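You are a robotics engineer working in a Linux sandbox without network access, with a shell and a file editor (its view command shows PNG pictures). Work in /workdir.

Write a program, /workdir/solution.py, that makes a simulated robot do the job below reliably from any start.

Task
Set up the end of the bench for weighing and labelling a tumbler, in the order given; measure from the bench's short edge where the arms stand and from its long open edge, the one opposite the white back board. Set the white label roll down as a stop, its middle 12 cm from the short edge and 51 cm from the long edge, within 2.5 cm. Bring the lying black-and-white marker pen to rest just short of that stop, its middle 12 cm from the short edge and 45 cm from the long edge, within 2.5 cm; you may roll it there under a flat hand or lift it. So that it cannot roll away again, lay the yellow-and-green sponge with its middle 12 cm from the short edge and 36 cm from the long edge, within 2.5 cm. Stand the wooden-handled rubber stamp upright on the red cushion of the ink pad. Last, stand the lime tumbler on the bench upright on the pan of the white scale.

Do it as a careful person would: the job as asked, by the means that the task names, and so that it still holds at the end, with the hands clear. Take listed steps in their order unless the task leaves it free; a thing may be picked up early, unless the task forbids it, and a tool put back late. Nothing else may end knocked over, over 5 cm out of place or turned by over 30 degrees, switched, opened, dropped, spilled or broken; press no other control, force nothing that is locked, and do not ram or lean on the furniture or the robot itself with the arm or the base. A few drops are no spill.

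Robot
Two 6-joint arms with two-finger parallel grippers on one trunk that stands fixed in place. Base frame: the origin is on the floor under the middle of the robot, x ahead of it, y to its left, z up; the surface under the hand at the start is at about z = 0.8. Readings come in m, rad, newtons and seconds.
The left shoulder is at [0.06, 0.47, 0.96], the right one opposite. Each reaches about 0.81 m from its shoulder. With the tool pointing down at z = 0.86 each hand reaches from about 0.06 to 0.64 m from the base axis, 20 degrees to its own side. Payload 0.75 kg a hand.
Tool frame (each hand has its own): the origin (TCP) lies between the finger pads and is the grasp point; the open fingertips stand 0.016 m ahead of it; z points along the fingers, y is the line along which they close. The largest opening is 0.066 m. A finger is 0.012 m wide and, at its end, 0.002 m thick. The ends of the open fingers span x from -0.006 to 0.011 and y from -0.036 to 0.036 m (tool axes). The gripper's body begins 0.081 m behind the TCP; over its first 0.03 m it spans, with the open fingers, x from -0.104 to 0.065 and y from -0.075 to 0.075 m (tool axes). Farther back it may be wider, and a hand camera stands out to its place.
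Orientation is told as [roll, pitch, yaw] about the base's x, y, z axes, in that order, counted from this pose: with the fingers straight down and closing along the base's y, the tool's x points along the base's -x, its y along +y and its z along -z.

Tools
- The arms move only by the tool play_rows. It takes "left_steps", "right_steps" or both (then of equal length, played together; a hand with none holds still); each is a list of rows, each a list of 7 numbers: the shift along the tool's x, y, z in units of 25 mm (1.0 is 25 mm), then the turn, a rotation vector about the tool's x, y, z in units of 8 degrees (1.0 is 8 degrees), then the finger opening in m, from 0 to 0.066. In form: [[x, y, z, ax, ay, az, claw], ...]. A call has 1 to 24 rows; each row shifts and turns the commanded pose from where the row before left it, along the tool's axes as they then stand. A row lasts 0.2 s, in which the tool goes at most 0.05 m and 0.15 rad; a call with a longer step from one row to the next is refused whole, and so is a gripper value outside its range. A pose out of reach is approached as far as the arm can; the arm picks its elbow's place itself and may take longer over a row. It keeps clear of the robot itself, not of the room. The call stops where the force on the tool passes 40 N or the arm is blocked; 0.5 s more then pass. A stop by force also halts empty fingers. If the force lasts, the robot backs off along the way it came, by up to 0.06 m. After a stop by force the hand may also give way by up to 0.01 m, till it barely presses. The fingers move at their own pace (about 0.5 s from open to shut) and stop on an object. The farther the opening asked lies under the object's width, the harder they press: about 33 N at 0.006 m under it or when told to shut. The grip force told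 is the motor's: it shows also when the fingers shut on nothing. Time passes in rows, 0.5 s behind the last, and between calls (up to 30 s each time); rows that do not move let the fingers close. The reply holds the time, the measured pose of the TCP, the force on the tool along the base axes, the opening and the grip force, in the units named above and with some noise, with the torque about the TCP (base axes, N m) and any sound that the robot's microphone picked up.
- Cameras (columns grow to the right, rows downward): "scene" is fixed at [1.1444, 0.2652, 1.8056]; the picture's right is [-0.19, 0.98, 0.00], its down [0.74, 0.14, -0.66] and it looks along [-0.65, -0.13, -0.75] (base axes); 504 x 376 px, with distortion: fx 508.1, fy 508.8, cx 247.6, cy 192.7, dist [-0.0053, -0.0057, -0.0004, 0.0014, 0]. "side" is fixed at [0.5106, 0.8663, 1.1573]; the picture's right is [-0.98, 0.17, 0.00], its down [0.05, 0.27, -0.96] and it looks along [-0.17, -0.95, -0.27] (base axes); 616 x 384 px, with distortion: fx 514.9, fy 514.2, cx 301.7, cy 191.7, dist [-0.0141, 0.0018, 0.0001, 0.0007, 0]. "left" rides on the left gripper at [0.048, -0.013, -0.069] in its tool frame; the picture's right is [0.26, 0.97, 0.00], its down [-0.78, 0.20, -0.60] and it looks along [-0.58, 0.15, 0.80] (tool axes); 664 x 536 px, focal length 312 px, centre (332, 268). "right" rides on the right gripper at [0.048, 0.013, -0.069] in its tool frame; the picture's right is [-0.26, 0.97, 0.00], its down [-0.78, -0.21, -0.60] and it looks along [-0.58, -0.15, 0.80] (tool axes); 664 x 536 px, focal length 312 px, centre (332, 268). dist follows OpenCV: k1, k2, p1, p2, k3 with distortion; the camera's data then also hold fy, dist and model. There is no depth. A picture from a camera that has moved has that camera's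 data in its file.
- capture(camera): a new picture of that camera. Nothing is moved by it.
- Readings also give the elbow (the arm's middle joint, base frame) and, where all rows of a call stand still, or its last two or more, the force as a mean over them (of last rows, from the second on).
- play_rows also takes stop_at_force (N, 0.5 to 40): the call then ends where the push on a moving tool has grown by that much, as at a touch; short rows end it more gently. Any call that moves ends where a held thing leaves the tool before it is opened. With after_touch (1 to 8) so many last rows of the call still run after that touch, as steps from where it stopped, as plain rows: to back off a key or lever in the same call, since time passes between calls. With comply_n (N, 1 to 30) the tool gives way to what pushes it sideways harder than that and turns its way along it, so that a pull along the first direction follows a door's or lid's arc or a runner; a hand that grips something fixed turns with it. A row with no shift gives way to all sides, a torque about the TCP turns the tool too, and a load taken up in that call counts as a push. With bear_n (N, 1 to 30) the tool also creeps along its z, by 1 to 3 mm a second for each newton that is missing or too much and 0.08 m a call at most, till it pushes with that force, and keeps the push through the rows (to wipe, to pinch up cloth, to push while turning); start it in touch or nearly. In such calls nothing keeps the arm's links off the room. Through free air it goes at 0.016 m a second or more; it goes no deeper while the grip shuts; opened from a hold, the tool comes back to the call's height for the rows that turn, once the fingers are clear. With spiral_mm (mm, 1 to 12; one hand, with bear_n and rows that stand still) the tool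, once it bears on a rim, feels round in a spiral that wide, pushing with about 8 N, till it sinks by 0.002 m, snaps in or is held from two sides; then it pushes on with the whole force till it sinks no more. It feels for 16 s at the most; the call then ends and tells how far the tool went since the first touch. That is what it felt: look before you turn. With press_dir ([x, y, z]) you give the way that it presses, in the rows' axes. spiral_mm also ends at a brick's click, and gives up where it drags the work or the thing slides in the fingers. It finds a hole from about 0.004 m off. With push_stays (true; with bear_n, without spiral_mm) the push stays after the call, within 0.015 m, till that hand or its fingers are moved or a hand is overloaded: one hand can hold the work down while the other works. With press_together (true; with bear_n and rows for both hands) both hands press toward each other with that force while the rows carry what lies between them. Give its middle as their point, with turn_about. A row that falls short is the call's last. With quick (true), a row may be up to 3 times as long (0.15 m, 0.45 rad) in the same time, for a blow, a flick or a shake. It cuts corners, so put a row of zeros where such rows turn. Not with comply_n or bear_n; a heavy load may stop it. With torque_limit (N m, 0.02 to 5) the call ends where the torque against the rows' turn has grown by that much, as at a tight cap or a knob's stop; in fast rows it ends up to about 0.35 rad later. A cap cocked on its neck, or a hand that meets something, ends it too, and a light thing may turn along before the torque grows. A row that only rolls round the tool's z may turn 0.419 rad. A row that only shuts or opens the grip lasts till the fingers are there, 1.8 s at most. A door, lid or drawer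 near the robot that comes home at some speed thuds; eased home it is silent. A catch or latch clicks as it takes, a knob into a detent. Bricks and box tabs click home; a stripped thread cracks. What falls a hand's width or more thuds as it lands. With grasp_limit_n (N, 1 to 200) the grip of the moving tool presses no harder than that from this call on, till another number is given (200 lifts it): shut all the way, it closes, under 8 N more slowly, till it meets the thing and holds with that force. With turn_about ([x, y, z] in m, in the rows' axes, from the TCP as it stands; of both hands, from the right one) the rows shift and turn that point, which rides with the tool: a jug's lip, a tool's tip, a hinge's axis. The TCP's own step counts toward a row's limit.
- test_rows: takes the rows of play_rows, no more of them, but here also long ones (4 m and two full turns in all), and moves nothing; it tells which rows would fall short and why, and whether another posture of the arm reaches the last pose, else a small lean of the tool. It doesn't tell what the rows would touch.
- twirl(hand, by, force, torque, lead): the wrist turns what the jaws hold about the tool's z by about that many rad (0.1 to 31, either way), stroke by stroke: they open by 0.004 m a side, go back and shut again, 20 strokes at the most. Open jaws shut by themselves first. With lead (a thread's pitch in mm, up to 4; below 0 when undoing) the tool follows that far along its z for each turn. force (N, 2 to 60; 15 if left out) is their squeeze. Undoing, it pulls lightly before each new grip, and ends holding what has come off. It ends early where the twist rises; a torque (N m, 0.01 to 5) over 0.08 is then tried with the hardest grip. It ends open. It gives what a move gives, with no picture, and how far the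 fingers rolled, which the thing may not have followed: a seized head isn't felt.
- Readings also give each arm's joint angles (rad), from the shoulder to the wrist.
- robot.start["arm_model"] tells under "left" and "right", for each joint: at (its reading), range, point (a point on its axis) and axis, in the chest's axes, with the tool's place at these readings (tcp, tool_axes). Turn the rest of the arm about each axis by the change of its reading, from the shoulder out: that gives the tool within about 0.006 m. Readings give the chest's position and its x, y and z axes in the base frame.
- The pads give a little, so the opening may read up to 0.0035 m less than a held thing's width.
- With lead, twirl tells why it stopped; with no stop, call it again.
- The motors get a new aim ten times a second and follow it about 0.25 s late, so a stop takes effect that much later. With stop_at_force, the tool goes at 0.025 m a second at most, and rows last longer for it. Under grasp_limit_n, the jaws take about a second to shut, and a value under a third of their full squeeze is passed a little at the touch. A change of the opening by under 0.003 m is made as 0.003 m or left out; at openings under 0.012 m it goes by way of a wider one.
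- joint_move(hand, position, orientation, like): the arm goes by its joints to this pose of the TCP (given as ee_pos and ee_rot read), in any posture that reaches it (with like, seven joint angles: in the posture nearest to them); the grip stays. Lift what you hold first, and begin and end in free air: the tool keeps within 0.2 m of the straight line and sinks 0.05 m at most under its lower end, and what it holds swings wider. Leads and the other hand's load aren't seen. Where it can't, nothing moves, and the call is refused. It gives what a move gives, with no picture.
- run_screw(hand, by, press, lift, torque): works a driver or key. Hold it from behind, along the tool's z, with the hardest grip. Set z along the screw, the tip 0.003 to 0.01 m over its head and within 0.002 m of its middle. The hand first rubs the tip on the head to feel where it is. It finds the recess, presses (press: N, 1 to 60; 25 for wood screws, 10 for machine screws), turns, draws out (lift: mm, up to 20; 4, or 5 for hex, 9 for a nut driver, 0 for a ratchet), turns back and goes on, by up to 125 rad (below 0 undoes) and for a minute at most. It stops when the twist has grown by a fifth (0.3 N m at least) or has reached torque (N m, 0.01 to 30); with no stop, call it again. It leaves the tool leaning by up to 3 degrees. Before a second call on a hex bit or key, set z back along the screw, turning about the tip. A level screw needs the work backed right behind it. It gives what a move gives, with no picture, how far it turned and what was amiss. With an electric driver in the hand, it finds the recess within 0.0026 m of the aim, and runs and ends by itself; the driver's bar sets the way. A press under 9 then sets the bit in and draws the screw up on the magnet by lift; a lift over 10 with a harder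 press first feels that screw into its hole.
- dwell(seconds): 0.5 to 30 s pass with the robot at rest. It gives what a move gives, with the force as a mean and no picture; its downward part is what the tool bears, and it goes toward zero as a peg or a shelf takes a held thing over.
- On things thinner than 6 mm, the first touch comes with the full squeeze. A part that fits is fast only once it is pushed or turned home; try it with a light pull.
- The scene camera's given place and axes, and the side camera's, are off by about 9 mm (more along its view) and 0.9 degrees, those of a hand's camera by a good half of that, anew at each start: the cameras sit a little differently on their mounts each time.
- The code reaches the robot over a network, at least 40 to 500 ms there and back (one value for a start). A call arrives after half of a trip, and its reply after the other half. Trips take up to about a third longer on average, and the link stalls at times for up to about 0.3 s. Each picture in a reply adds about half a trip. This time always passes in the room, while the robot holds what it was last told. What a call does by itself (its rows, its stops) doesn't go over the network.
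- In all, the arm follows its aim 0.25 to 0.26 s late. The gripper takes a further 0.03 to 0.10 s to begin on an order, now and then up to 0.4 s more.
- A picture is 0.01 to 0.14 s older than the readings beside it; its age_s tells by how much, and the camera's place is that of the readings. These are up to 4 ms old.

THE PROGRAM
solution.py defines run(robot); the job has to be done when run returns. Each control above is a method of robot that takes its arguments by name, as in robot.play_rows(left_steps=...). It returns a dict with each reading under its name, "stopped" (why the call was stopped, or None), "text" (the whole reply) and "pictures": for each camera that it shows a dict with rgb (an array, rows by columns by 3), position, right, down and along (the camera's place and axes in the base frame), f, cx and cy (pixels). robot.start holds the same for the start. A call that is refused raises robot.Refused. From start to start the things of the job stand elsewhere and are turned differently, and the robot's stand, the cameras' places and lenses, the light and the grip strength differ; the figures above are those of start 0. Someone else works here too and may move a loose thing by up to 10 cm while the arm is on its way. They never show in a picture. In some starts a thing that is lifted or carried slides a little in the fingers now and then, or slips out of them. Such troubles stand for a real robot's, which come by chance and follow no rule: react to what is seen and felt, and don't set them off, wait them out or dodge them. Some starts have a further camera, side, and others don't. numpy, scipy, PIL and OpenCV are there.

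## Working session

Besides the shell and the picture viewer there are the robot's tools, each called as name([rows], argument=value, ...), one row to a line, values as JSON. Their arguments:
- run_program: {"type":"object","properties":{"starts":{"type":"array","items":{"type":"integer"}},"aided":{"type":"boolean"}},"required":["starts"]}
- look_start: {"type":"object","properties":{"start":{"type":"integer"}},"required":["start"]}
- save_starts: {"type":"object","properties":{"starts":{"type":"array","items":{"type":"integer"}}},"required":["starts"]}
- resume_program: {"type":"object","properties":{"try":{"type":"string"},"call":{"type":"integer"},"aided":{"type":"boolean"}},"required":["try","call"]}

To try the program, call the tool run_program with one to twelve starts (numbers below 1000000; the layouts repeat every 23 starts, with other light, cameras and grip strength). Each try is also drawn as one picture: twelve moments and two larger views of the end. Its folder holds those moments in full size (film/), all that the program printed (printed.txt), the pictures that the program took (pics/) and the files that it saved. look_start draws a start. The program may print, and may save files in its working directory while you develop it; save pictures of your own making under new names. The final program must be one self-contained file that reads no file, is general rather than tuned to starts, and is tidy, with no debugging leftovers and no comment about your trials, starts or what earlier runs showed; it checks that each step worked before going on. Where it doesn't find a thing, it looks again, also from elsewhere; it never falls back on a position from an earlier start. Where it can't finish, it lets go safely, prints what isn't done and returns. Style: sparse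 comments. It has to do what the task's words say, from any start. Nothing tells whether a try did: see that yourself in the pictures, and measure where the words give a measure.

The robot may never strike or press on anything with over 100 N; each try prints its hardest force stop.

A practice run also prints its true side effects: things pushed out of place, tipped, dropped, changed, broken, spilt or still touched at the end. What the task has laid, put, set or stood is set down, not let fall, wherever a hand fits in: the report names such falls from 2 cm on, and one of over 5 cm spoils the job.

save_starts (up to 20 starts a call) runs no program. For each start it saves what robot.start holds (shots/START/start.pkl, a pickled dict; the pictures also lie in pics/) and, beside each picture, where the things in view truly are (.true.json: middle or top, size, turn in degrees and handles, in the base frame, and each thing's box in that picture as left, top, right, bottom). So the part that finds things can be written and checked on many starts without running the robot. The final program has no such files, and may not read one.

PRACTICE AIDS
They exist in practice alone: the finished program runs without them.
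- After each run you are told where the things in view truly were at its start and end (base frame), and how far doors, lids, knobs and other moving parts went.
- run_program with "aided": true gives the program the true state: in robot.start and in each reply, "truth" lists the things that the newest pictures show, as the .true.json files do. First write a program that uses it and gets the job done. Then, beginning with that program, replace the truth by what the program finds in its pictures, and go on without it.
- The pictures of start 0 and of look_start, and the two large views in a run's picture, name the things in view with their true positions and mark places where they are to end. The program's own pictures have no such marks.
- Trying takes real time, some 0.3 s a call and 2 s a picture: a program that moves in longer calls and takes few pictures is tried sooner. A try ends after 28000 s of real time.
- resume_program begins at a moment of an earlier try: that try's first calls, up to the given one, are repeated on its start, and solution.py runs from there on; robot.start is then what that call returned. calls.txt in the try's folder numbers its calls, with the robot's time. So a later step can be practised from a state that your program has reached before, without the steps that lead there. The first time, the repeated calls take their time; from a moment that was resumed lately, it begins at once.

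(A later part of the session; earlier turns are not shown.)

```bash
cd /workdir && cat src/g_job.py
```

```text
# ---------------------------------------------------------------- the job

STEPS = {"roll": "set the label roll down as a stop", "pen": "bring the pen to rest short of it", "sponge": "lay the sponge before the pen",
         "stamp": "stand the stamp on the ink pad's cushion", "tumbler": "stand the tumbler on the scale"}
ORDER = tuple(STEPS)
FROM_SHORT_EDGE = 0.12
FROM_LONG_EDGE = {"roll": 0.51, "pen": 0.45, "sponge": 0.36}
SUPPORT = {"stamp": ("pad", (0, 0, 0.014)), "tumbler": ("scale", (0, -0.018, 0.018))}
PARKS = {"left": np.array([[0.33, 0.42, 1.15, rad(-75), 0, 0], [0.26, 0.52, 1.0, rad(-70), 0, 0]]),
         "right": np.array([[0.3, -0.42, 1.15, rad(75), 0, 0]])}
# Hand, point on the bench and direction of view, for a search of the whole work area.
SWEEP = [("right", 0.62, -0.05, 25), ("right", 0.6, -0.28, 0), ("right", 0.38, -0.28, 0), ("right", 0.42, -0.05, 45),
         ("left", 0.62, 0.08, -30), ("left", 0.6, 0.28, 0), ("left", 0.38, 0.22, 0), ("left", 0.42, 0.0, -45)]
OTHER = {"left": "right", "right": "left"}


class Hold:
    """How a thing is taken: its width there, the height of the pinch, the openings, and the choices left to the planner."""

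    def __init__(self, width, height, wide, pitches, rolls=(0,), along=(0,), square=False, soft=False, leg=np.inf):
        self.width, self.height, self.wide, self.square, self.soft, self.leg = width, height, wide, square, soft, leg
        self.pitches, self.rolls, self.along = rad(pitches), rad(rolls), along
        self.loose, self.shut = min(width + 0.012, OPEN), width - 0.021 if soft else 0.0

    def leaving(self, q):
        return np.array([q, q, *(rocking(q) if self.soft else (backed(q, d) for d in (0.03, 0.06, 0.09)))])

    def holds(self, opening, squeeze):
        return squeeze > 1.5 if self.soft else squeeze > 10 and -0.006 < opening - self.width < 0.003


HOLDS = {"roll": Hold(0.058, 0.025, OPEN, (0, 10, 20, 30, 35, 40, -30, -38), leg=0.1),
         "pen": Hold(0.018, 0.009, 0.036, (0, 12, 24, 34), (0, -8, 8, -16, 16), (0, -0.015, 0.015), square=True),
         "sponge": Hold(0.066, 0.019, OPEN, (0, 10, 20, 30, 38), square=True, soft=True),
         "stamp": Hold(0.03, 0.0625, 0.056, (0, 12, 24, 36, 48)),
         "tumbler": Hold(0.056, 0.14, OPEN, (30, 40, 50, 58, 66, 74), leg=0.04)}


def tip_path(q, side, *steps):
    """Stances that lead one open fingertip outward and upward from where it is in q, rolled so that it is the lower one."""
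    tip = np.array([0.0085, side * OPEN / 2, TIP])
    out, origin = side * turned(q)[..., 1], q[..., :3] + turned(q) @ tip
    path = []
    for aside, above, roll in steps:
        step = q - [0, 0, 0, 0, side * rad(roll), 0]
        step[..., :3] = origin + aside * out + above * UP - turned(step) @ tip
        path.append(step)
    return path


def hooking(q, side):
    """Brings the open fingers round a thing as wide as they are: one goes down beside it and nudges it along, and the
    hand then rolls the other one down."""
    return np.array(tip_path(q, side, (0.005, 0.032, 12), (0.005, 0.021, 12), (-0.003, 0.0145, 12), (-0.005, 0.013, 0), (-0.006, 0, 0)))


def rocking(q, roll=16):
    """Lifts the open fingers off a sponge and rolls them either way, which sheds it from a tip that it has caught on."""
    return [raised(q, 0.035), *tip_path(q, 1, (0, 0.035, roll)), *tip_path(q, -1, (0, 0.035, roll))]


class Plan:
    """One thing's move: the hand, the thing's pose in it, and where it is set down (from its goal, or aside on the bench)."""

    def __init__(self, name, hand, grip, place, aside, layout):
        self.name, self.hand, self.grip, self.place, self.aside, self.layout = name, hand, grip, place, aside, layout
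        self.hold = HOLDS[name]


class Planner:
    def __init__(self, world):
        self.world, self.failed = world, []

    def target(self, name, aside=False):
        bench = self.world.pose["bench"]
        if aside or name not in SUPPORT:
            return Pose(bench([0, 0, 0] if aside else [FROM_SHORT_EDGE, -FROM_LONG_EDGE[name], 0]), rot_z(bench.yaw))
        support, place = SUPPORT[name]
        return Pose(self.world.pose[support](place), rot_z(self.world.pose[support].yaw))

    def goal(self, plan):
        return self.target(plan.name, plan.aside) * plan.place

    def in_place(self, name, tolerance):
        if not set(involved(name)) <= self.world.sure:
            return False
        there = self.target(name).inv() * self.world.pose[name]
        if name == "stamp":
            return (np.abs(there(SKIN[name])[:, :2]) < np.add((0.035, 0.017), tolerance)).all()
        return norm(there.p[:2]) < tolerance + (0.025 if name == "tumbler" else 0)

    def places(self, name):
        """The offsets and turns with which a thing may be set down at its goal, with their costs."""
        leeway = {"pen": (0, -7, 7, -14, 14), "sponge": (0, -12, 12, -24, 24, -36, 36), "stamp": (0, -10, 10, -20, 20)}.get(name)
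        turns = [(rad(a + b), (a / 18) ** 2) for a in leeway for b in (0, 180)] if leeway else [(rad(a), 0) for a in range(0, 360, 20)]
        step = {"tumbler": 0.022, "stamp": 0}.get(name, 0.007)
        offsets = np.vstack([np.zeros(3), disc(step, 0, 8)]) if step else np.zeros((1, 3))
        room = Room(self.world, "left", involved(name))
        for turn, cost in turns:
            for offset in offsets:
                gap = distance(room.prisms, (self.target(name) * Pose(offset, rot_z(turn)))(SKIN[name])).min()
                if gap > 0.003:
                    yield Pose(offset, rot_z(turn)), cost + 0.8 * offset.any() + 4 * shortfall(gap, 0.015)

    def spare_places(self, name):
        """Free places on the bench, away from where the thing is and from the goals, and near the middle of both arms."""
        world, bench = self.world, self.target(name, True)
        prisms = Room(world, "left").prisms + [p for n in FROM_LONG_EDGE for p in prisms_of(n, self.target(n))]
        spots = grid(np.arange(0.07, 0.4, 0.02), np.arange(-0.64, -0.06, 0.02), 0)
        points = bench(spots)
        gap = distance(prisms, points) - norm(SKIN[name][:, :2]).max()
        costs = 5 * shortfall(gap, 0.13 if name == "tumbler" else 0.07) + 2 * norm(points - world.pose[name].p) + 3 * norm(points - [0.42, 0, TOP])
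        for k in [k for k in np.argsort(costs) if gap[k] > 0.012][:36:3]:
            for turn in rad(np.arange(0, 360, 20)):
                yield Pose(spots[k], rot_z(turn)), costs[k]

    def takes(self, name):
        """The stances in which a thing may be taken, with their costs."""
        hold, pose = HOLDS[name], self.world.pose[name]
        yaws = pose.yaw + rad([0, 180] if hold.square else np.arange(0, 360, 15))
        yaw, roll, pitch, along = (a.ravel() for a in np.meshgrid(yaws, hold.rolls, hold.pitches, hold.along))
        q = np.c_[pose(np.c_[along, 0 * along, 0 * along + hold.height]), yaw, roll, pitch]
        R = turned(q)
        q[:, :3] -= R @ PINCH
        tips = np.vstack([finger_cut(side, hold.wide, 0) for side in (-1, 1)])
        q[:, 2] = np.maximum(q[:, 2], pose.p[2] + 0.0015 - (R[:, 2] @ tips.T).min(1))
        return q, (roll / rad(13)) ** 2 + (along / 0.02) ** 2 + 0.6 * np.abs(pitch - hold.pitches[0]) / rad(30)

    def hook(self, hand, name, q):
        """The cost and the path of the better way to hook a thing. A nudge away from the shoulder is the steadier one."""
        room, options = Room(self.world, hand, (name,)), []
        for side in (-1, 1):
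            path = hooking(q, side)
            inward = side * turned(q)[:, 1] @ (q[:3] - shoulder(hand)) > 0
            options.append((room.strain(np.vstack([backed(path[0], 0.05), path]), OPEN).mean() + 0.8 * inward, path))
        return min(options, key=lambda o: o[0])

    def choose(self, name, aside=False):
        """The best way to take a thing and set it down: its cost and its plan (None if there is none)."""
        hold, pose, target = HOLDS[name], self.world.pose[name], self.target(name, aside)
        takes, costs = self.takes(name)
        places = list(self.spare_places(name) if aside else self.places(name))
        if not places:
            return np.inf, None
        goals, goal_cost = [target * place for place, _ in places], np.array([cost for _, cost in places])
        swing = np.array([goal.yaw - pose.yaw for goal in goals])
        options = []
        for hand in HANDS:
            room = Room(self.world, hand, (name,))
            around = prisms_of(name, pose)
            taking = costs + np.mean([room.strain(backed(takes, d), hold.wide, around=around) for d in (0, 0, 0.03, 0.06, 0.1)], 0) * 2
            if hold.soft:
                taking += [self.hook(hand, name, q)[0] for q in takes]
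            for q in (q for h, q in self.failed if h == hand):
                taking += 3 * ((norm(takes[:, :3] - q[:3]) < 0.025) & (np.abs(wrap(takes[:, 3] - q[3])) < rad(25))) * (1 + (np.abs(takes[:, 5] - q[5]) < 0.1))
            good = np.flatnonzero(np.isfinite(taking))
            if not len(good):
                continue
            sets = np.repeat(takes[good, None], len(goals), 1)
            sets[..., :3] = np.einsum("gij,kj->kgi", np.array([rot_z(a) for a in swing]), takes[good, :3] - pose.p) + [g.p for g in goals]
            sets[..., 3] += swing
            sets = unwound(sets, hand)
            spare = room.spare(sets)
            rough = taking[good, None] + goal_cost + 0.35 * np.abs(sets[..., 3] - unwound(takes[good], hand)[:, None, 3])
            order = np.argsort(np.where(spare > 0, rough + 3 * shortfall(spare, 0.35), np.inf).ravel())[:min((spare > 0).sum(), 2500)]
            k, g = np.unravel_index(order, rough.shape)
            total = rough[k, g] + np.mean([room.strain(q, hold.loose) for q in hold.leaving(sets[k, g])], 0) * 2
            options += [(total[i], hand, good[k[i]], g[i], sets[k[i], g[i]]) for i in np.flatnonzero(np.isfinite(total))]
        best, tried = (np.inf, None), []
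        for cost, hand, k, g, q in sorted(options, key=lambda o: o[0]):
            key = np.r_[hand == "left", takes[k, 3] * 2, takes[k, 5] * 8, q[3] * 2, q[:2] * 20]
            if any(np.abs(key - other).max() < 0.9 for other in tried):
                continue
            if cost + 0.5 > best[0] or len(tried) >= (12 if best[1] is None else 4):
                break
            tried.append(key)
            plan = Plan(name, hand, pose_of(takes[k]).inv() * pose, places[g][0], aside, self.world.known())
            _, way = self.carry_route(plan, raised(unwound(takes[k], hand), lift(pose)))
            best = min(best, (cost + way, plan), key=lambda b: b[0])
            note("   option", name, hand, np.degrees(unwound(takes[k], hand)[3:]).round(), np.degrees(q[3]).round(), places[g][0].p, cost, way)
        return best

    def next_move(self, name):
        """Brings the thing to its goal if there is room; else sets aside what is in the way, or the thing itself."""
        world = self.world
        cost, plan = self.choose(name)
        for other in ORDER[ORDER.index(name) + 1:] if cost > 10 else ():
            if other in world.known():
                world.lost.add(other)
                freer = self.choose(name)[0]
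                world.lost.discard(other)
                if freer + 6 < cost:
                    extra, clearing = self.choose(other, True)
                    if freer + extra + 3 < cost:
                        cost, plan = freer + extra + 3, clearing
        return plan or self.choose(name, True)[1]

    def setting(self, plan):
        return stance_of(self.goal(plan) * plan.grip.inv(), plan.hand)

    def taking(self, plan):
        return stance_of(self.world.pose[plan.name] * plan.grip.inv(), plan.hand)

    def carry_route(self, plan, start):
        end = raised(self.setting(plan), lift(self.goal(plan)))
        return Room(self.world, plan.hand, (plan.name,)).route(start, end, plan.hold.width, plan.grip(SKIN[plan.name]))

    def approach(self, plan):
        """The stances from just clear of the thing to round it."""
        q = self.taking(plan)
        return self.hook(plan.hand, plan.name, q)[1] if plan.hold.soft else np.array([backed(q, standoff(plan)), q])

    def fit(self, plan):
        """The cost of setting the held thing down as planned; inf if there is no room for it or for the hand."""
        q, goal = self.setting(plan), self.goal(plan)
        room = Room(self.world, plan.hand, (plan.name,) if plan.aside else involved(plan.name))
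        if distance(room.prisms, goal(SKIN[plan.name])).min() < 0.001 or not self.world.on_bench(goal.p, 0.03):
            return np.inf
        return Room(self.world, plan.hand, (plan.name,)).strain(plan.hold.leaving(q), plan.hold.loose).mean()

    def refuge(self, plan, pose):
        """The plan that sets the held thing down at the nearest place where it can stand, which may be its goal."""
        bench = self.target(plan.name, True)
        offsets = np.vstack([np.zeros(3)] + [disc(r, 0, 12) for r in (0.015, 0.03, 0.05, 0.075, 0.1, 0.13, 0.17)])
        places = [bench.inv() * Pose([*(pose.p + offset)[:2], TOP], upright(pose.R)) for offset in offsets]
        plans = [Plan(plan.name, plan.hand, plan.grip, place, True, plan.layout) for place in places] + [plan]
        costs = [0.01 * self.fit(p) + norm((self.goal(p).p - pose.p)[:2]) - 0.04 * (not p.aside) for p in plans]
        return plans[int(np.argmin(costs))]

    def outdated(self, plan):
        moves = (plan.layout[name].to(pose) if name in plan.layout else np.ones(6) for name, pose in self.world.known().items())
        return any(norm(move[:2]) > 0.02 or abs(move[5]) > rad(20) for move in moves)


def parking(hand, pictures):
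    """The resting stance in which the arm hides least of the bench from the fixed cameras."""
    q, hidden = PARKS[hand], 0
    elbow, wrist = posture(hand, q[:, :3], turned(q))[:2]
    links = np.concatenate([np.linspace(elbow, wrist, 6), np.linspace(wrist, q[:, :3], 5)])
    for camera, weight in (("scene", 1), ("side", 0.4)):
        if camera in pictures:
            rays = np.linspace(pictures[camera]["position"], grid(np.linspace(0.3, 0.7, 5), np.linspace(-0.4, 0.2, 7), TOP), 30)
            hidden += weight * (norm(links[:, :, None, None] - rays).min((0, 2)) < 0.075).mean(1)
    return q[np.argmin(hidden + 0.05 * np.arange(len(q)))]


def involved(name):
    return (name, SUPPORT[name][0]) if name in SUPPORT else (name,)


def lift(pose):
    return max(TOP + 0.028 - pose.p[2], 0.018)


def standoff(plan):
    """How far back along the fingers their tips are clear of the thing."""
    backs = np.arange(0.02, 0.15, 0.005)
    tips = plan.grip.inv()(np.c_[0 * backs, 0 * backs, TIP - backs])
    return backs[np.argmax(distance(prisms_of(plan.name, Pose()), tips) > 0.011)]
```

```bash
cd /workdir && cat src/h_job.py
```

```text
class Job:
    def __init__(self, robot):
        self.robot, self.reading = robot, robot.start
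        self.world = World()
        self.planner = Planner(self.world)
        self.arms = {hand: Arm(self, hand) for hand in HANDS}
        self.cameras = [c for c in ("scene", "side") if c in robot.start["pictures"]]
        self.parks = {hand: parking(hand, robot.start["pictures"]) for hand in HANDS}
        self.views, self.view = [], None

    def look(self, *cameras, pictures=None):
        seen = set()
        for camera in cameras:
            self.view = View(camera, (pictures or self.robot.capture(camera=camera)["pictures"])[camera], self.reading)
            seen |= self.world.observe(self.view)
            if "bench" not in self.world.pose:
                self.views.append(self.view)
        return seen

    def travel(self, hand, q):
        arm = self.arms[hand]
        path = None if q is None else Room(self.world, hand).route(arm.stance(), unwound(q, hand), arm.claw)[0]
        if path is None:
            raise Mishap("there is no clear way")
        arm.move(path[1:])

    def park(self, *hands):
        for hand in hands:
            arm = self.arms[hand]
            if norm(arm.pose().p - self.parks[hand][:3]) > 0.04:
                try:
                    self.travel(hand, self.parks[hand])
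                except Mishap:
                    arm.move(raised(arm.stance(), 0.05), 0.015)
                    self.travel(hand, self.parks[hand])

    def peer(self, hand, x, y, yaw):
        with suppress(Mishap):
            self.travel(hand, Room(self.world, hand).viewpoint([x, y, TOP], rad(yaw)))
        self.look(hand)

    def survey(self):
        world = self.world
        self.look(*self.cameras, *HANDS, pictures=self.robot.start["pictures"])
        y = np.clip(max((pose.p[1] for pose in world.known().values()), default=0.15), 0.05, 0.3)
        for hand, spots in (("right", [(0.4, y - 0.37, 0)]), ("left", [(0.42, y + 0.06, 60), (0.35, y + 0.02, -5)])):
            for spot in spots:
                self.peer(hand, *spot)
            self.park(hand)
            self.look(hand)
        self.look(*self.cameras)
        spots = list(SWEEP)
        while not (world.known() and world.find_bench(self.views)):
            if not spots:
                raise Mishap("the bench's edges were not found")
            self.park(OTHER[spots[0][0]])
            self.peer(*spots.pop(0))
        with suppress(Mishap):
            self.find(*THINGS)

    def find(self, *names):
        """Looks again, from more and more places, until these things have been seen where they are believed to be."""
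        world, tried = self.world, []
        if not set(names) <= world.sure:
            self.look(*self.cameras)
        while missing := [name for name in THINGS if name in names and name not in world.sure]:
            near = [("left" if pose.p[1] > 0 else "right", *pose.p[:2], yaw)
                    for name, pose in world.known().items() if name in missing for yaw in (0, 50, -50)]
            spots = [s for s in near + SWEEP if not any(s[::3] == t[::3] and norm(np.subtract(s[1:3], t[1:3])) < 0.03 for t in tried)]
            if not spots or len(tried) > 16:
                raise Mishap("the " + " and the ".join(missing) + " cannot be found")
            note("FIND", missing, spots[0])
            tried.append(spots[0])
            self.park(OTHER[spots[0][0]])
            self.peer(*spots[0])
            if not set(names) <= world.sure:
                self.look(*self.cameras)

    def line_up(self, plan):
        """Brings the open hand to just before the thing, guided by its camera."""
        world, planner, arm, name = self.world, self.planner, self.arms[plan.hand], plan.name
        self.park(OTHER[plan.hand])
        arm.claw = OPEN
        self.travel(plan.hand, backed(planner.approach(plan)[0], 0.06))
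        for _ in range(2):
            world.loosen(name, spread(0.002, 0, 0, rad(2) if PERIOD[name] else 0))
            if name not in self.look(plan.hand):
                world.sure.discard(name)
                raise Mishap(f"the {name} is not where it was")
            if planner.outdated(plan):
                raise Mishap("something has moved")
            arm.settle(planner.approach(plan)[0], 0.0012)

    def take(self, plan):
        world, arm, name, hold = self.world, self.arms[plan.hand], plan.name, plan.hold
        path = self.planner.approach(plan)
        world.sure.discard(name)
        if hold.wide < OPEN:
            arm.grip(hold.wide)
        for q in path[1:-1]:
            arm.move(q, 0.004)
        arm.move(path[-1], 0.007)
        arm.settle(path[-1], 0.0025, 1)
        arm.grip(hold.shut)
        note("  gripped", arm.opening(), arm.squeeze(), 1000 * arm.pose().to(pose_of(path[-1])))
        if not hold.holds(arm.opening(), arm.squeeze()):
            if hold.soft:
                self.right_sponge(arm)
            raise Mishap(f"the fingers did not get the {name}")
        plan.grip = arm.pose().inv() * world.pose[name]
        plan.grip.p[1] -= plan.grip([0, 0, hold.height])[1]
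        world.held, world.grip = name, (plan.hand, plan.grip)

    def right_sponge(self, arm):
        """If the sponge has rolled onto its side between the fingers, tips it back with its green side up."""
        arm.grip(0.022)
        if arm.laden():
            note("RIGHTING")
            self.look(arm.hand)
            q, view = arm.stance(), self.view
            line = view.tool(grid([0], np.linspace(-0.05, 0.05, 51), 0))
            green, yellow = (view.at(view.channel(key), line).argmax() for key in ("green", "yellow"))
            across = np.r_[0.025 * np.sign(green - yellow) * turned(q)[:, 1], 0, 0, 0]
            arm.move(q + across, 0.006)
            arm.grip(OPEN)
            arm.move(raised(q, 0.045) + across, 0.01, rest=0)
            arm.move(raised(q, 0.045) - across, 0.006)

    def slid(self, plan):
        """Feels and looks whether the thing is still held as it was; if it has slid, the plan takes over its new pose."""
        if not self.arms[plan.hand].laden():
            raise Slip(f"the {plan.name} slipped out of the fingers")
        self.look(plan.hand)
        change = self.world.grip[1] * plan.grip.inv()
        note("  held", self.arms[plan.hand].opening(), self.arms[plan.hand].squeeze(), (1000 * (change(PINCH) - PINCH)).round(1), np.degrees(rotvec(change.R)).round(1))
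        if norm(change(PINCH) - PINCH) < 0.006 and norm(rotvec(change.R)) < rad(6.5):
            return False
        plan.grip = self.world.grip[1]
        return True

    def carry(self, plan, upset=False):
        """Carries the thing to above its place in legs, watching it and the place. If it slides, or the place cannot
        be reached, it goes to the nearest free place instead. Returns the plan that it ends with."""
        planner, arm, way = self.planner, self.arms[plan.hand], None
        if not upset:
            arm.move(raised(arm.stance(), lift(self.world.pose[plan.name])), 0.01)
        for _ in range(30):
            arrived = way is not None and not len(way)
            if arrived:
                self.look("scene")
            upset = self.slid(plan) or upset
            if not upset and (way is None or planner.outdated(plan)):
                plan.layout, way = self.world.known(), planner.carry_route(plan, arm.stance())[0]
                upset, arrived = way is None or np.isinf(planner.fit(plan)), False
            if upset:
                plan, upset, arrived = planner.refuge(plan, arm.pose() * plan.grip), False, False
                miss = (arm.pose() * plan.grip).to(planner.goal(plan))
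                note("  REFUGE", plan.aside, (miss * [1000, 1000, 1000, 57, 57, 57]).round(1))
                if norm(miss[:2]) < 0.006 and norm(miss[3:]) < rad(5):
                    break
                near, _, low, _, _ = Room(self.world, plan.hand, (plan.name,)).check(arm.stance(), arm.opening(), plan.grip(SKIN[plan.name]))
                arm.move(raised(arm.stance(), np.clip(0.015 - min(near, low), 0, 0.02)), 0.008)
                plan.layout, way = self.world.known(), planner.carry_route(plan, arm.stance())[0]
                if way is None:
                    raise Mishap(f"there is no way to set the {plan.name} down")
            if arrived:
                break
            run = np.cumsum(norm(np.diff(np.vstack([arm.stance(), way]), axis=0) * [1, 1, 1, 0.03, 0.15, 0.15]))
            count = np.searchsorted(run, run[-1] / max(np.ceil(run[-1] / plan.hold.leg), 1)) + 1
            arm.move(way[:count], 0.02)
            way = way[count:]
        return plan

    def set_down(self, plan, q):
        """Lowers the hand until it falls behind its command: then the thing stands."""
        arm = self.arms[plan.hand]
        if arm.stance()[2] > q[2] + 0.012:
            arm.move(raised(q, 0.012), 0.008)
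            arm.settle(raised(q, 0.01), 0.002, 1)
        for depth in (0.006, 0.011, 0.016):
            arm.move(raised(q, -depth), 0.004)
            if arm.stance()[2] > q[2] - depth + 0.003:
                break
        note("  set", 1000 * arm.pose().to(pose_of(q)))
        arm.relax()

    def sponge_hangs(self, arm, q):
        for height in (0.053, 0.08):
            arm.move(raised(q, height), 0.015)
            between = grid((-0.01, 0, 0.01), np.linspace(-0.024, 0.024, 7), TIP)
            if "sponge" not in self.look(arm.hand):
                view = self.view
                if (view.at(view.colour_class("green"), view.tool(between)) > 0).mean() > 0.15:
                    return True
        return False

    def shed_sponge(self, arm):
        q = arm.stance()
        for attempt in range(8):
            with suppress(Mishap):
                if attempt % 2:
                    arm.move(rocking(q, 26)[:0:-1], 0.015)
                else:
                    if attempt:
                        arm.move(q, 0.006)
                        arm.grip(HOLDS["sponge"].shut)
                        arm.grip(OPEN)
                    arm.move(rocking(q), 0.012)
            if not self.sponge_hangs(arm, q):
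                return
            note("  HANGING")

    def let_go(self, plan):
        world, arm = self.world, self.arms[plan.hand]
        if world.held:
            world.release(arm.pose() * plan.grip, 0.005 if arm.laden() else 0.02)
        arm.grip(plan.hold.loose)
        if plan.hold.soft:
            self.shed_sponge(arm)
        else:
            arm.move(backed(arm.stance(), standoff(plan)), 0.01, rest=0)
            arm.claw = OPEN
            arm.move(backed(arm.stance(), 0.04), 0.015)
            self.look(plan.hand)

    def put_down(self, plan):
        """After a mishap: sets down what is still held, at a free place if the arm gets there."""
        arm = self.arms[plan.hand]
        if self.world.held and arm.laden():
            with suppress(Mishap):
                plan = self.carry(plan, upset=True)
            with suppress(Mishap):
                pose = arm.pose() * plan.grip
                self.set_down(plan, raised(arm.stance(), self.world.ground(plan.name, pose.p) - pose(SKIN[plan.name])[:, 2].min()))
        return plan

    def shift(self, plan):
        self.line_up(plan)
        try:
            self.take(plan)
            plan = self.carry(plan)
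            self.set_down(plan, self.planner.setting(plan))
        except Mishap:
            plan = self.put_down(plan)
            raise
        finally:
            self.let_go(plan)

    def bring(self, name):
        """Moves a thing to its goal, again and again until it is seen to be there."""
        world, planner = self.world, self.planner
        for _ in range(10):
            self.find(*involved(name))
            plan = planner.next_move(name)
            if plan is None:
                raise Mishap(f"there is no way to take the {name}")
            take = planner.taking(plan)
            note("PLAN", plan.name, plan.hand, "aside" * plan.aside, np.degrees(take[3:]).round())
            try:
                self.shift(plan)
            except Mishap as mishap:
                note("MISHAP", mishap)
                planner.failed.append((plan.hand, take))
                world.loosen(plan.hand, spread(0.008, 0.004, rad(1.5), rad(1.5)))
            self.look(*self.cameras)
            self.find(plan.name, *involved(name))
            if planner.in_place(name, 0.015):
                note("PLACED", name, 1000 * (planner.target(name).inv() * world.pose[name]).p)
                return
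        raise Mishap(f"the {name} did not come to its place")

    def undone(self):
        return [name for name in ORDER if "bench" not in self.world.pose or not self.planner.in_place(name, 0.021)]

    def work(self):
        """Does the steps in order, and starts again from any that has come undone."""
        self.survey()
        step = 0
        for _ in range(12):
            self.bring(ORDER[step])
            step += 1
            if step == len(ORDER):
                self.park(*HANDS)
                self.world.sure -= set(ORDER)
                self.look(*self.cameras, *HANDS)
            self.find(*(n for name in ORDER[:step] for n in involved(name)))
            step = min([step] + [ORDER.index(name) for name in self.undone()])
            if step == len(ORDER):
                return


def run(robot):
    job = Job(robot)
    try:
        job.work()
    except Mishap as mishap:
        print("Stopped:", mishap)
    for hand in HANDS:
        with suppress(Mishap):
            job.park(hand)
    undone = job.undone()
    print("Not done: " + "; ".join(STEPS[name] for name in undone) if undone else "All five things are in place.")
```

```bash
cd /workdir && cat src/a_geo.py src/b_shapes.py src/c_view.py
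```

```text
from contextlib import suppress

import cv2
import numpy as np
from scipy.interpolate import BSpline
from scipy.ndimage import maximum_filter1d
from scipy.spatial import ConvexHull
from scipy.spatial.transform import Rotation

TOP = 0.8
OPEN = 0.066
UP = np.array([0.0, 0.0, 1.0])
TOOL_DOWN = np.diag([-1.0, 1.0, -1.0])
HANDS = ("left", "right")
rad = np.radians


def rot(v):
    return Rotation.from_rotvec(v).as_matrix()


def rotvec(m):
    return Rotation.from_matrix(m).as_rotvec()


def rot_z(a):
    c, s = np.cos(a), np.sin(a)
    return np.array([[c, -s, 0.0], [s, c, 0.0], [0.0, 0.0, 1.0]])


def upright(R):
    """The nearest orientation that is not tilted."""
    return rot_z(np.arctan2(R[1, 0] - R[0, 1], R[0, 0] + R[1, 1]))


def norm(v):
    return np.linalg.norm(v, axis=-1)


def wrap(a, period=2 * np.pi):
    return (a + period / 2) % period - period / 2


class Pose:
    def __init__(self, p=(0, 0, 0), R=None):
        self.p = np.array(p, float)
        self.R = np.eye(3) if R is None else np.array(R, float)

    def __call__(self, points):
        return np.asarray(points) @ self.R.T + self.p

    def __mul__(self, other):
        return Pose(self(other.p), self.R @ other.R)

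    def inv(self):
        return Pose(-self.p @ self.R, self.R.T)

    def nudged(self, d):
        return Pose(self.p + d[:3], rot(d[3:]) @ self.R)

    def shifted(self, d):
        return Pose(self.p + d, self.R)

    def to(self, other):
        return np.r_[other.p - self.p, rotvec(other.R @ self.R.T)]

    @property
    def yaw(self):
        return np.arctan2(self.R[1, 0], self.R[0, 0])


def tool_pose(reading, hand):
    return Pose(reading[hand + "_ee_pos"], Rotation.from_euler("xyz", reading[hand + "_ee_rot"]).as_matrix() @ TOOL_DOWN)


def shoulder(hand):
    return np.array([0.06, 0.47 if hand == "left" else -0.47, 0.96])


def posture(hand, p, R):
    """Solves the arm for TCP poses. Returns elbow, wrist, the three wrist angles and how far the joints are from their limits."""
    wrist = p - 0.1997 * R[..., 2]
    arm = wrist - shoulder(hand)
    out, length = norm(arm[..., :2]), norm(arm)
    flat = arm * [1, 1, 0] / out[..., None]
    lift = np.arctan2(arm[..., 2], out) + np.arccos(np.clip((length ** 2 + 0.306 ** 2 - 0.3 ** 2) / (0.612 * length), -1, 1))
    elbow = shoulder(hand) + 0.306 * (np.cos(lift)[..., None] * flat + np.sin(lift)[..., None] * UP)
    ex, ey = (wrist - elbow) / norm(wrist - elbow)[..., None], np.cross(UP, flat)
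    ez = np.cross(ex, ey)
    tx, ty, tz = ((e * R[..., 2]).sum(-1) for e in (ex, ey, ez))
    twist, bend = np.arctan2(ty, -tz), np.arccos(tx.clip(-1, 1))
    hinge = np.cos(twist)[..., None] * ey + np.sin(twist)[..., None] * ez
    spin = np.arctan2((hinge * R[..., 0]).sum(-1), (hinge * R[..., 1]).sum(-1))
    spare = np.minimum.reduce([(0.582 - length) * 9, (length - 0.17) * 4, lift - 0.17, 2.16 - bend, bend - 0.2,
                               2.0 - np.abs(twist), 2.6 - np.abs(spin)])
    return elbow, wrist, np.stack([twist, bend, spin], -1), spare


def joint_twists(hand, pose):
    """How each of the six joints shifts and turns the tool."""
    base, (elbow, wrist) = shoulder(hand), posture(hand, pose.p, pose.R)[:2]
    across, fore, fingers = np.cross(wrist - base, UP), wrist - elbow, pose.R[:, 2]
    axes = np.array([UP, across, -across, fore, np.cross(fore, fingers), fingers])
    axes /= norm(axes)[:, None]
    return np.c_[np.cross(axes, pose.p - [base, base, elbow, wrist, wrist, wrist]), axes]


# ---------------------------------------------------------------- shapes

def disc(r, z, n=40, at=(0, 0)):
    a = np.arange(n) * 2 * np.pi / n
    return np.c_[at[0] + r * np.cos(a), at[1] + r * np.sin(a), np.full(n, z)]


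def plate(lx, ly, z, corner=0.001, at=(0, 0)):
    a = (np.arange(4)[:, None] + np.linspace(0, 1, 5)).ravel() * np.pi / 2
    sx, sy = np.repeat([1, -1, -1, 1], 5), np.repeat([1, 1, -1, -1], 5)
    return np.c_[at[0] + sx * (lx / 2 - corner) + corner * np.cos(a),
                 at[1] + sy * (ly / 2 - corner) + corner * np.sin(a), np.full(20, z)]


def lathe(*profile, n=40):
    return np.vstack([disc(r, z, n) for r, z in profile])


def rod(*profile):
    return lathe(*profile, n=24)[:, [2, 0, 1]] + [0, 0, 0.009]


def grid(xs, ys, z):
    return np.array([[x, y, z] for x in xs for y in ys], float)


def rim(lx, ly, z):
    return np.vstack([grid((-0.3 * lx, 0, 0.3 * lx), (-ly / 2, ly / 2), z), grid((-lx / 2, lx / 2), (-0.2 * ly, 0.2 * ly), z)])


class Part:
    """A convex piece of a thing whose outline shows as a step in one colour channel."""

    def __init__(self, points, channel, slack=0.0005, above=-1.0, weight=1.0):
        self.points, self.channel, self.slack, self.above, self.weight = points, channel, slack, above, weight
        self.planes = None
        if np.ptp(points, axis=0).min() > 1e-4:
            self.planes = np.unique(ConvexHull(points).equations.round(6), axis=0)


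def finger_cut(side, opening, back):
    """Corners of a finger's cross-section, so far back from its tip."""
    xs = (-0.0015 - 0.348 * back, 0.0085 + 0.205 * back)
    ys = np.array([0.0001 + 0.093 * back, 0.0018 + 0.424 * back]) + opening / 2
    return grid(xs, side * ys, TIP - back)


TIP = 0.0165
PINCH = np.array([0.0035, 0, 0.005])
BOARD_FROM_EDGE = 0.73

PARTS = {
    "roll": [Part(disc(0.0123, 0.044), "dark", 0.0003),
             Part(lathe((0.029, 0), (0.029, 0.044)), "light", above=0.0435, weight=0.5)],
    "pen": [Part(rod((0.009, 0.0195), (0.009, 0.0655), (0.007, 0.0675)), "dark"),
            Part(rod((0.008, -0.0675), (0.008, -0.0585)), "dark", weight=0.6),
            Part(rod((0.0085, -0.0585), (0.0085, 0.0195)), "light", 0.001, weight=0.4)],
    "sponge": [Part(np.vstack([plate(0.0955, 0.0655, 0.0255, 0.009), plate(0.0955, 0.0655, 0.030, 0.009),
                               plate(0.094, 0.064, 0.0314, 0.009), plate(0.0915, 0.0615, 0.032, 0.007)]), "green"),
               Part(np.vstack([plate(0.092, 0.062, 0, 0.007), plate(0.096, 0.066, 0.002, 0.009),
                               plate(0.096, 0.066, 0.0245, 0.009)]), "yellow", 0.001, weight=0.3)],
    "stamp": [Part(np.vstack([plate(0.061, 0.031, 0.0045, 0.003), plate(0.061, 0.031, 0.014, 0.003),
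                              plate(0.057, 0.027, 0.0165, 0.002)]), "wood"),
              Part(lathe((0.0072, 0.036), (0.0135, 0.054), (0.015, 0.060), (0.015, 0.065), (0.013, 0.071),
                         (0.008, 0.076), (0.001, 0.078), n=24), "wood"),
              Part(lathe((0.008, 0.017), (0.007, 0.036), n=16), "wood", weight=0.2)],
    "pad": [Part(plate(0.1015, 0.0635, 0.014, 0.002), "red", 0.001)],
    "tumbler": [Part(lathe((0.025, 0), (0.028, 0.004), (0.028, 0.195), (0.027, 0.198), (0.024, 0.2)), "lime")],
    "scale": [Part(np.vstack([plate(0.17, 0.22, 0.012, 0.02), plate(0.17, 0.22, 0.016, 0.02),
                              plate(0.166, 0.216, 0.018, 0.018)]), "light", 0.001),
              Part(disc(0.009, 0.02, 24, (-0.055, 0.086)), "dark", 0.001, weight=0.5),
              Part(plate(0.06, 0.024, 0.0183, at=(0, 0.086)), "dim", 0.001, weight=0.5)],
}
THINGS = tuple(PARTS)
UPRIGHT = ("roll", "stamp", "tumbler")

# For the coarse search: (colour class, wanted or not, points on or around the thing).
PROBES = {
    "roll": [("dark", 1, disc(0.005, 0.044, 4)), ("light", 1, disc(0.02, 0.044, 10))],
    "pen": [("dark", 1, grid((0.027, 0.043, 0.06), (-0.003, 0.003), 0.009)),
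            ("light", 1, grid((-0.045, -0.03, -0.01, 0.007), (0,), 0.012)),
            ("dark", -1, np.vstack([grid((0.03, 0.055), (-0.021, 0.021), 0.009), [[0.08, 0, 0.009]]]))],
    "sponge": [("green", 1, grid((-0.039, 0, 0.039), (-0.024, 0, 0.024), 0.03)), ("green", -1, rim(0.116, 0.086, 0.03))],
    "stamp": [("wood", 1, disc(0.008, 0.063, 4)), ("wood", 1, grid((-0.025, 0, 0.025), (-0.009, 0.009), 0.016)),
              ("wood", -1, disc(0.048, 0.016, 8))],
    "pad": [("red", 1, grid((-0.042, 0, 0.042), (-0.023, 0, 0.023), 0.014)), ("red", -1, rim(0.13, 0.092, 0.014))],
    "tumbler": [("lime", 1, lathe((0.02, 0.008), (0.02, 0.07), n=6)), ("lime", 1, lathe((0.02, 0.13), (0.02, 0.192), n=6))],
    "scale": [("inset", 1, grid((-0.024, -0.012, 0, 0.012, 0.024), (0.08, 0.092), 0.018)),
              ("inset", 1, disc(0.004, 0.018, 4, (-0.055, 0.086))),
              ("inset", -1, np.vstack([grid((-0.075, -0.038, 0.04, 0.06), (0.086,), 0.018), grid((-0.055, 0), (0.065,), 0.018)])),
              ("inset", -1, grid((-0.035, -0.015, 0.005, 0.025), (0.104,), 0.018)),
              ("light", 1, grid((-0.07, 0, 0.07), (-0.07, -0.02, 0.04), 0.018))],
}
PERIOD = {"roll": 0, "tumbler": 0, "pen": 2 * np.pi, "scale": 2 * np.pi, "sponge": np.pi, "stamp": np.pi, "pad": np.pi}


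# ---------------------------------------------------------------- pictures

HUES = {"red": (0, 13, 0.22), "wood": (28, 11, 0.28), "yellow": (50, 10, 0.3), "lime": (78, 16, 0.35), "green": (137, 28, 0.2)}
# Channel: weights of R, G, B and the least step that counts as an outline.
CHANNELS = {"red": ((1, -0.5, -0.5), 0.1), "wood": ((0, 1, -1), 0.04), "yellow": ((0.5, 0.5, -1), 0.08),
            "lime": ((0, 1, -1), 0.12), "green": ((-1, 1, 0), 0.05), "dark": ((-0.3, -0.5, -0.2), 0.16),
            "dim": ((-0.7, 0, -0.3), 0.06), "light": ((0.3, 0.5, 0.2), 0.06), "any": ((0.3, 0.4, 0.3), 0.03)}


def paint(mask, uv, margin):
    hull = cv2.convexHull(np.int32(uv))
    cv2.fillConvexPoly(mask, hull, 1)
    cv2.polylines(mask, [hull], True, 1, 2 * margin + 1)


class View:
    def __init__(self, name, picture, reading):
        self.name, self.reading = name, reading
        self.given = Pose(picture["position"], np.array([picture["right"], picture["down"], picture["along"]]).T)
        self.given.R = rot(rotvec(self.given.R))
        self.f = np.array([picture["f"], picture.get("fy", picture["f"])], float)
        self.centre = np.array([picture["cx"], picture["cy"]], float) - 0.5
        self.dist = picture.get("dist")
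        self.cam = self.given
        self.im = self.balanced(np.asarray(picture["rgb"])[:, :, :3])
        self.size = np.array(self.im.shape[1::-1])
        self.blocked = np.zeros(self.im.shape[:2], np.uint8)
        self.cache = {}

    @staticmethod
    def balanced(rgb):
        im = rgb.astype(np.float32) + 2
        s = im[::3, ::3].reshape(-1, 3)
        level = s.mean(1)
        grey = (np.ptp(s, axis=1) < 0.3 * s.max(1)) & (level > 0.45 * np.percentile(level, 90))
        if grey.sum() < 50:
            return im / 160
        return im / (np.median(s[grey] / level[grey, None], 0) * np.median(level[grey]))

    def channel(self, key):
        if key not in self.cache:
            self.cache[key] = cv2.GaussianBlur(self.im @ np.float32(CHANNELS[key][0]), (0, 0), 0.7)
        return self.cache[key]

    def colour_class(self, key):
        if (key,) not in self.cache:
            self.cache[key,] = self.classify(key)
        return self.cache[key,]

    def classify(self, key):
        if "hsv" not in self.cache:
            self.cache["hsv"] = cv2.split(cv2.cvtColor(cv2.GaussianBlur(self.im, (0, 0), 0.6), cv2.COLOR_RGB2HSV))
        h, s, v = self.cache["hsv"]
        if key in HUES:
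            hue, width, least = HUES[key]
            out = ((np.abs(wrap(h - hue, 360)) < width) & (s > least) & (v > 0.16)) * np.float32(2) - 1
        elif key == "dark":
            out = np.clip((0.52 - v) / 0.15, -1, 1)
        elif key == "light":
            out = np.minimum(np.clip((v - 0.7) / 0.4, -1, 1), np.clip((0.22 - s) / 0.1, -1, 1))
        else:
            size = 51 if self.name in HANDS else 19
            level = self.channel("light")
            around = cv2.morphologyEx(level, cv2.MORPH_CLOSE, np.ones((size, size), np.uint8))
            out = np.clip((0.91 - level / around) / 0.05, -1, np.where((around > 0.8) & ((s < 0.3) | (v < 0.5)), 1, -1))
        if key != "lime":
            out = out * (self.colour_class("lime") <= 0)
        return (out * (1 - self.blocked)).astype(np.float32)

    def project(self, points):
        q = (np.asarray(points) - self.cam.p) @ self.cam.R
        depth = q[..., 2]
        xy = np.clip(q[..., :2] / np.maximum(depth, 1e-4)[..., None], -30, 30)
        if self.dist is not None:
            k1, k2, p1, p2, k3 = self.dist[:5]
            x, y = np.moveaxis(np.clip(xy, -1, 1), -1, 0)
            r2 = x * x + y * y
            k = r2 * (k1 + r2 * (k2 + r2 * k3))
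            xy = xy + np.stack([x * k + 2 * p1 * x * y + p2 * (r2 + 2 * x * x), y * k + p1 * (r2 + 2 * y * y) + 2 * p2 * x * y], -1)
        return xy * self.f + self.centre, depth

    def free(self, uv, border=2, mask=None):
        inside = ((uv > border) & (uv < self.size - 1 - border)).all(-1)
        u, v = np.moveaxis(np.clip(np.rint(uv), 0, self.size - 1).astype(int), -1, 0)
        return inside & ((self.blocked if mask is None else mask)[v, u] == 0)

    def sample(self, image, uv):
        uv = np.float32(uv)
        return cv2.remap(image, uv[..., 0], uv[..., 1], cv2.INTER_LINEAR, borderMode=cv2.BORDER_CONSTANT)

    def at(self, image, points):
        return self.sample(image, self.project(points)[0][None])[0]

    def outline(self, points, step=5.0, most=60):
        """Points along the silhouette of a convex body, with their outward normals in the picture."""
        uv, depth = self.project(points)
        front = depth > 0.012
        if front.sum() < 3 or (uv[front].max(0) < 0).any() or (uv[front].min(0) > self.size).any():
            return np.zeros((0, 3)), np.zeros((0, 2))
        points, uv, depth = points[front], uv[front], depth[front]
        a = cv2.convexHull(np.float32(uv), returnPoints=False).ravel()
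        b = np.roll(a, -1)
        length = norm(points[b] - points[a]).clip(1e-9)
        length = np.minimum(length, norm(uv[b] - uv[a]) * depth[a] / self.f[0] + 1e-9)
        run = np.r_[0, np.cumsum(length)]
        n = int(np.clip(run[-1] * self.f[0] / np.median(depth) / step, 10, most))
        at = (np.arange(n) + 0.5) / n * run[-1]
        k = np.searchsorted(run, at) - 1
        t = ((at - run[k]) / length[k])[:, None]
        along = uv[b[k]] - uv[a[k]]
        normal = along[:, ::-1] * [1, -1] / norm(along).clip(1e-9)[:, None]
        normal *= np.sign(((uv[a[k]] - uv.mean(0)) * normal).sum(1))[:, None]
        return points[a[k]] * (1 - t) + points[b[k]] * t, normal

    def edges(self, key, uv, normal, reach, spread=1.0):
        """Where the channel steps down along each normal: the pixels, and which of them were found."""
        half = int(np.ceil(2 * reach.max())) + 6
        s = np.arange(-half, half + 1) * 0.5
        line = uv[:, None] + s[None, :, None] * normal[:, None]
        side = (normal[:, ::-1] * [1, -1])[:, None] * spread
        offsets = (-1, 0, 1) if spread < 2 else np.linspace(-1, 1, 9)
        profile = np.mean([self.sample(self.channel(key), line + k * side) for k in offsets], 0)
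        slope = profile[:, 3:-5] - profile[:, 5:-3]
        step = profile[:, :-8] - profile[:, 8:]
        if key == "any":
            slope, step = np.abs(slope), np.abs(step)
        free = self.free(line)
        s = s[4:-4]
        good = (step > CHANNELS[key][1]) & free[:, :-8] & free[:, 8:] & (np.abs(s) <= reach[:, None])
        good[:, 1:-1] &= (slope[:, 1:-1] >= slope[:, :-2]) & (slope[:, 1:-1] > slope[:, 2:])
        merit = np.where(good, slope * np.exp(-0.7 * (s / reach[:, None]) ** 2), 0)[:, 1:-1]
        k, i = merit.argmax(1) + 1, np.arange(len(uv))
        lo, mid, hi = slope[i, k - 1], slope[i, k], slope[i, k + 1]
        fine = np.clip(0.5 * (hi - lo) / np.maximum(2 * mid - lo - hi, 1e-6), -0.5, 0.5)
        return uv + (s[k] + 0.5 * fine)[:, None] * normal, merit.max(1) > 0

    def pull(self, points, normal):
        """How a pixel moves along its normal as its point moves in the room."""
        q = (points - self.cam.p) @ self.cam.R
        n = normal * self.f / q[:, 2:]
        return np.c_[n, -(n * q[:, :2]).sum(1) / q[:, 2]] @ self.cam.R.T


CELL = 0.003
AREA = np.array([[0.15, -0.62], [0.93, 0.52]])


def search(view, name, allowed, count=3):
    """The likeliest places and turns of a thing on the bench, by its colours."""
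    xs, ys = (np.arange(AREA[0, k], AREA[1, k], CELL) for k in (0, 1))
    pad = 45
    maps = {}

    def flat(key, z):
        if (key, z) not in maps:
            floor = np.stack(np.broadcast_arrays(xs[:, None], ys[None], TOP + z), -1)
            uv, depth = view.project(floor)
            maps[key, z] = np.pad(view.sample(view.colour_class(key), uv) * (depth > 0.02), pad)
        return maps[key, z]

    key, _, points = PROBES[name][0]
    inside = allowed(np.stack(np.broadcast_arrays(xs[:, None], ys[None], TOP), -1))
    seen = np.argwhere((flat(key, round(points[0, 2], 3))[pad:-pad, pad:-pad] > 0) & inside)
    if len(seen) < 4:
        return []
    reach = int(norm(points[0, :2]) / CELL) + 12
    i0, j0 = np.maximum(seen.min(0) - reach, 0)
    i1, j1 = np.minimum(seen.max(0) + reach, [len(xs), len(ys)])
    period = PERIOD[name]
    turns = np.arange(0, period, rad(7.5 if period > 4 else 12)) if period else [0.0]
    best, best_turn = np.full((i1 - i0, j1 - j0), -9, np.float32), np.zeros((i1 - i0, j1 - j0), np.float32)
    for turn in turns:
        scores = []
        for key, sign, points in PROBES[name]:
            total = np.zeros_like(best)
            for (di, dj), z in zip(np.rint(points @ rot_z(turn).T / CELL).astype(int)[:, :2] + pad, points[:, 2]):
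                total += flat(key, round(z, 3))[i0 + di:i1 + di, j0 + dj:j1 + dj]
            scores.append(total * np.float32(sign / len(points)))
        score = 0.5 * (np.minimum.reduce(scores) + sum(scores) / len(scores))
        best_turn[score > best] = turn
        best = np.maximum(best, score)
    best = cv2.GaussianBlur(best, (0, 0), 0.8) * inside[i0:i1, j0:j1]
    found = []
    while len(found) < count and best.max() > 0.12:
        i, j = np.unravel_index(best.argmax(), best.shape)
        found.append((float(best[i, j]), Pose([xs[i0 + i], ys[j0 + j], TOP], rot_z(best_turn[i, j]))))
        cv2.circle(best, (int(j), int(i)), 10, -9, -1)
    return found
```

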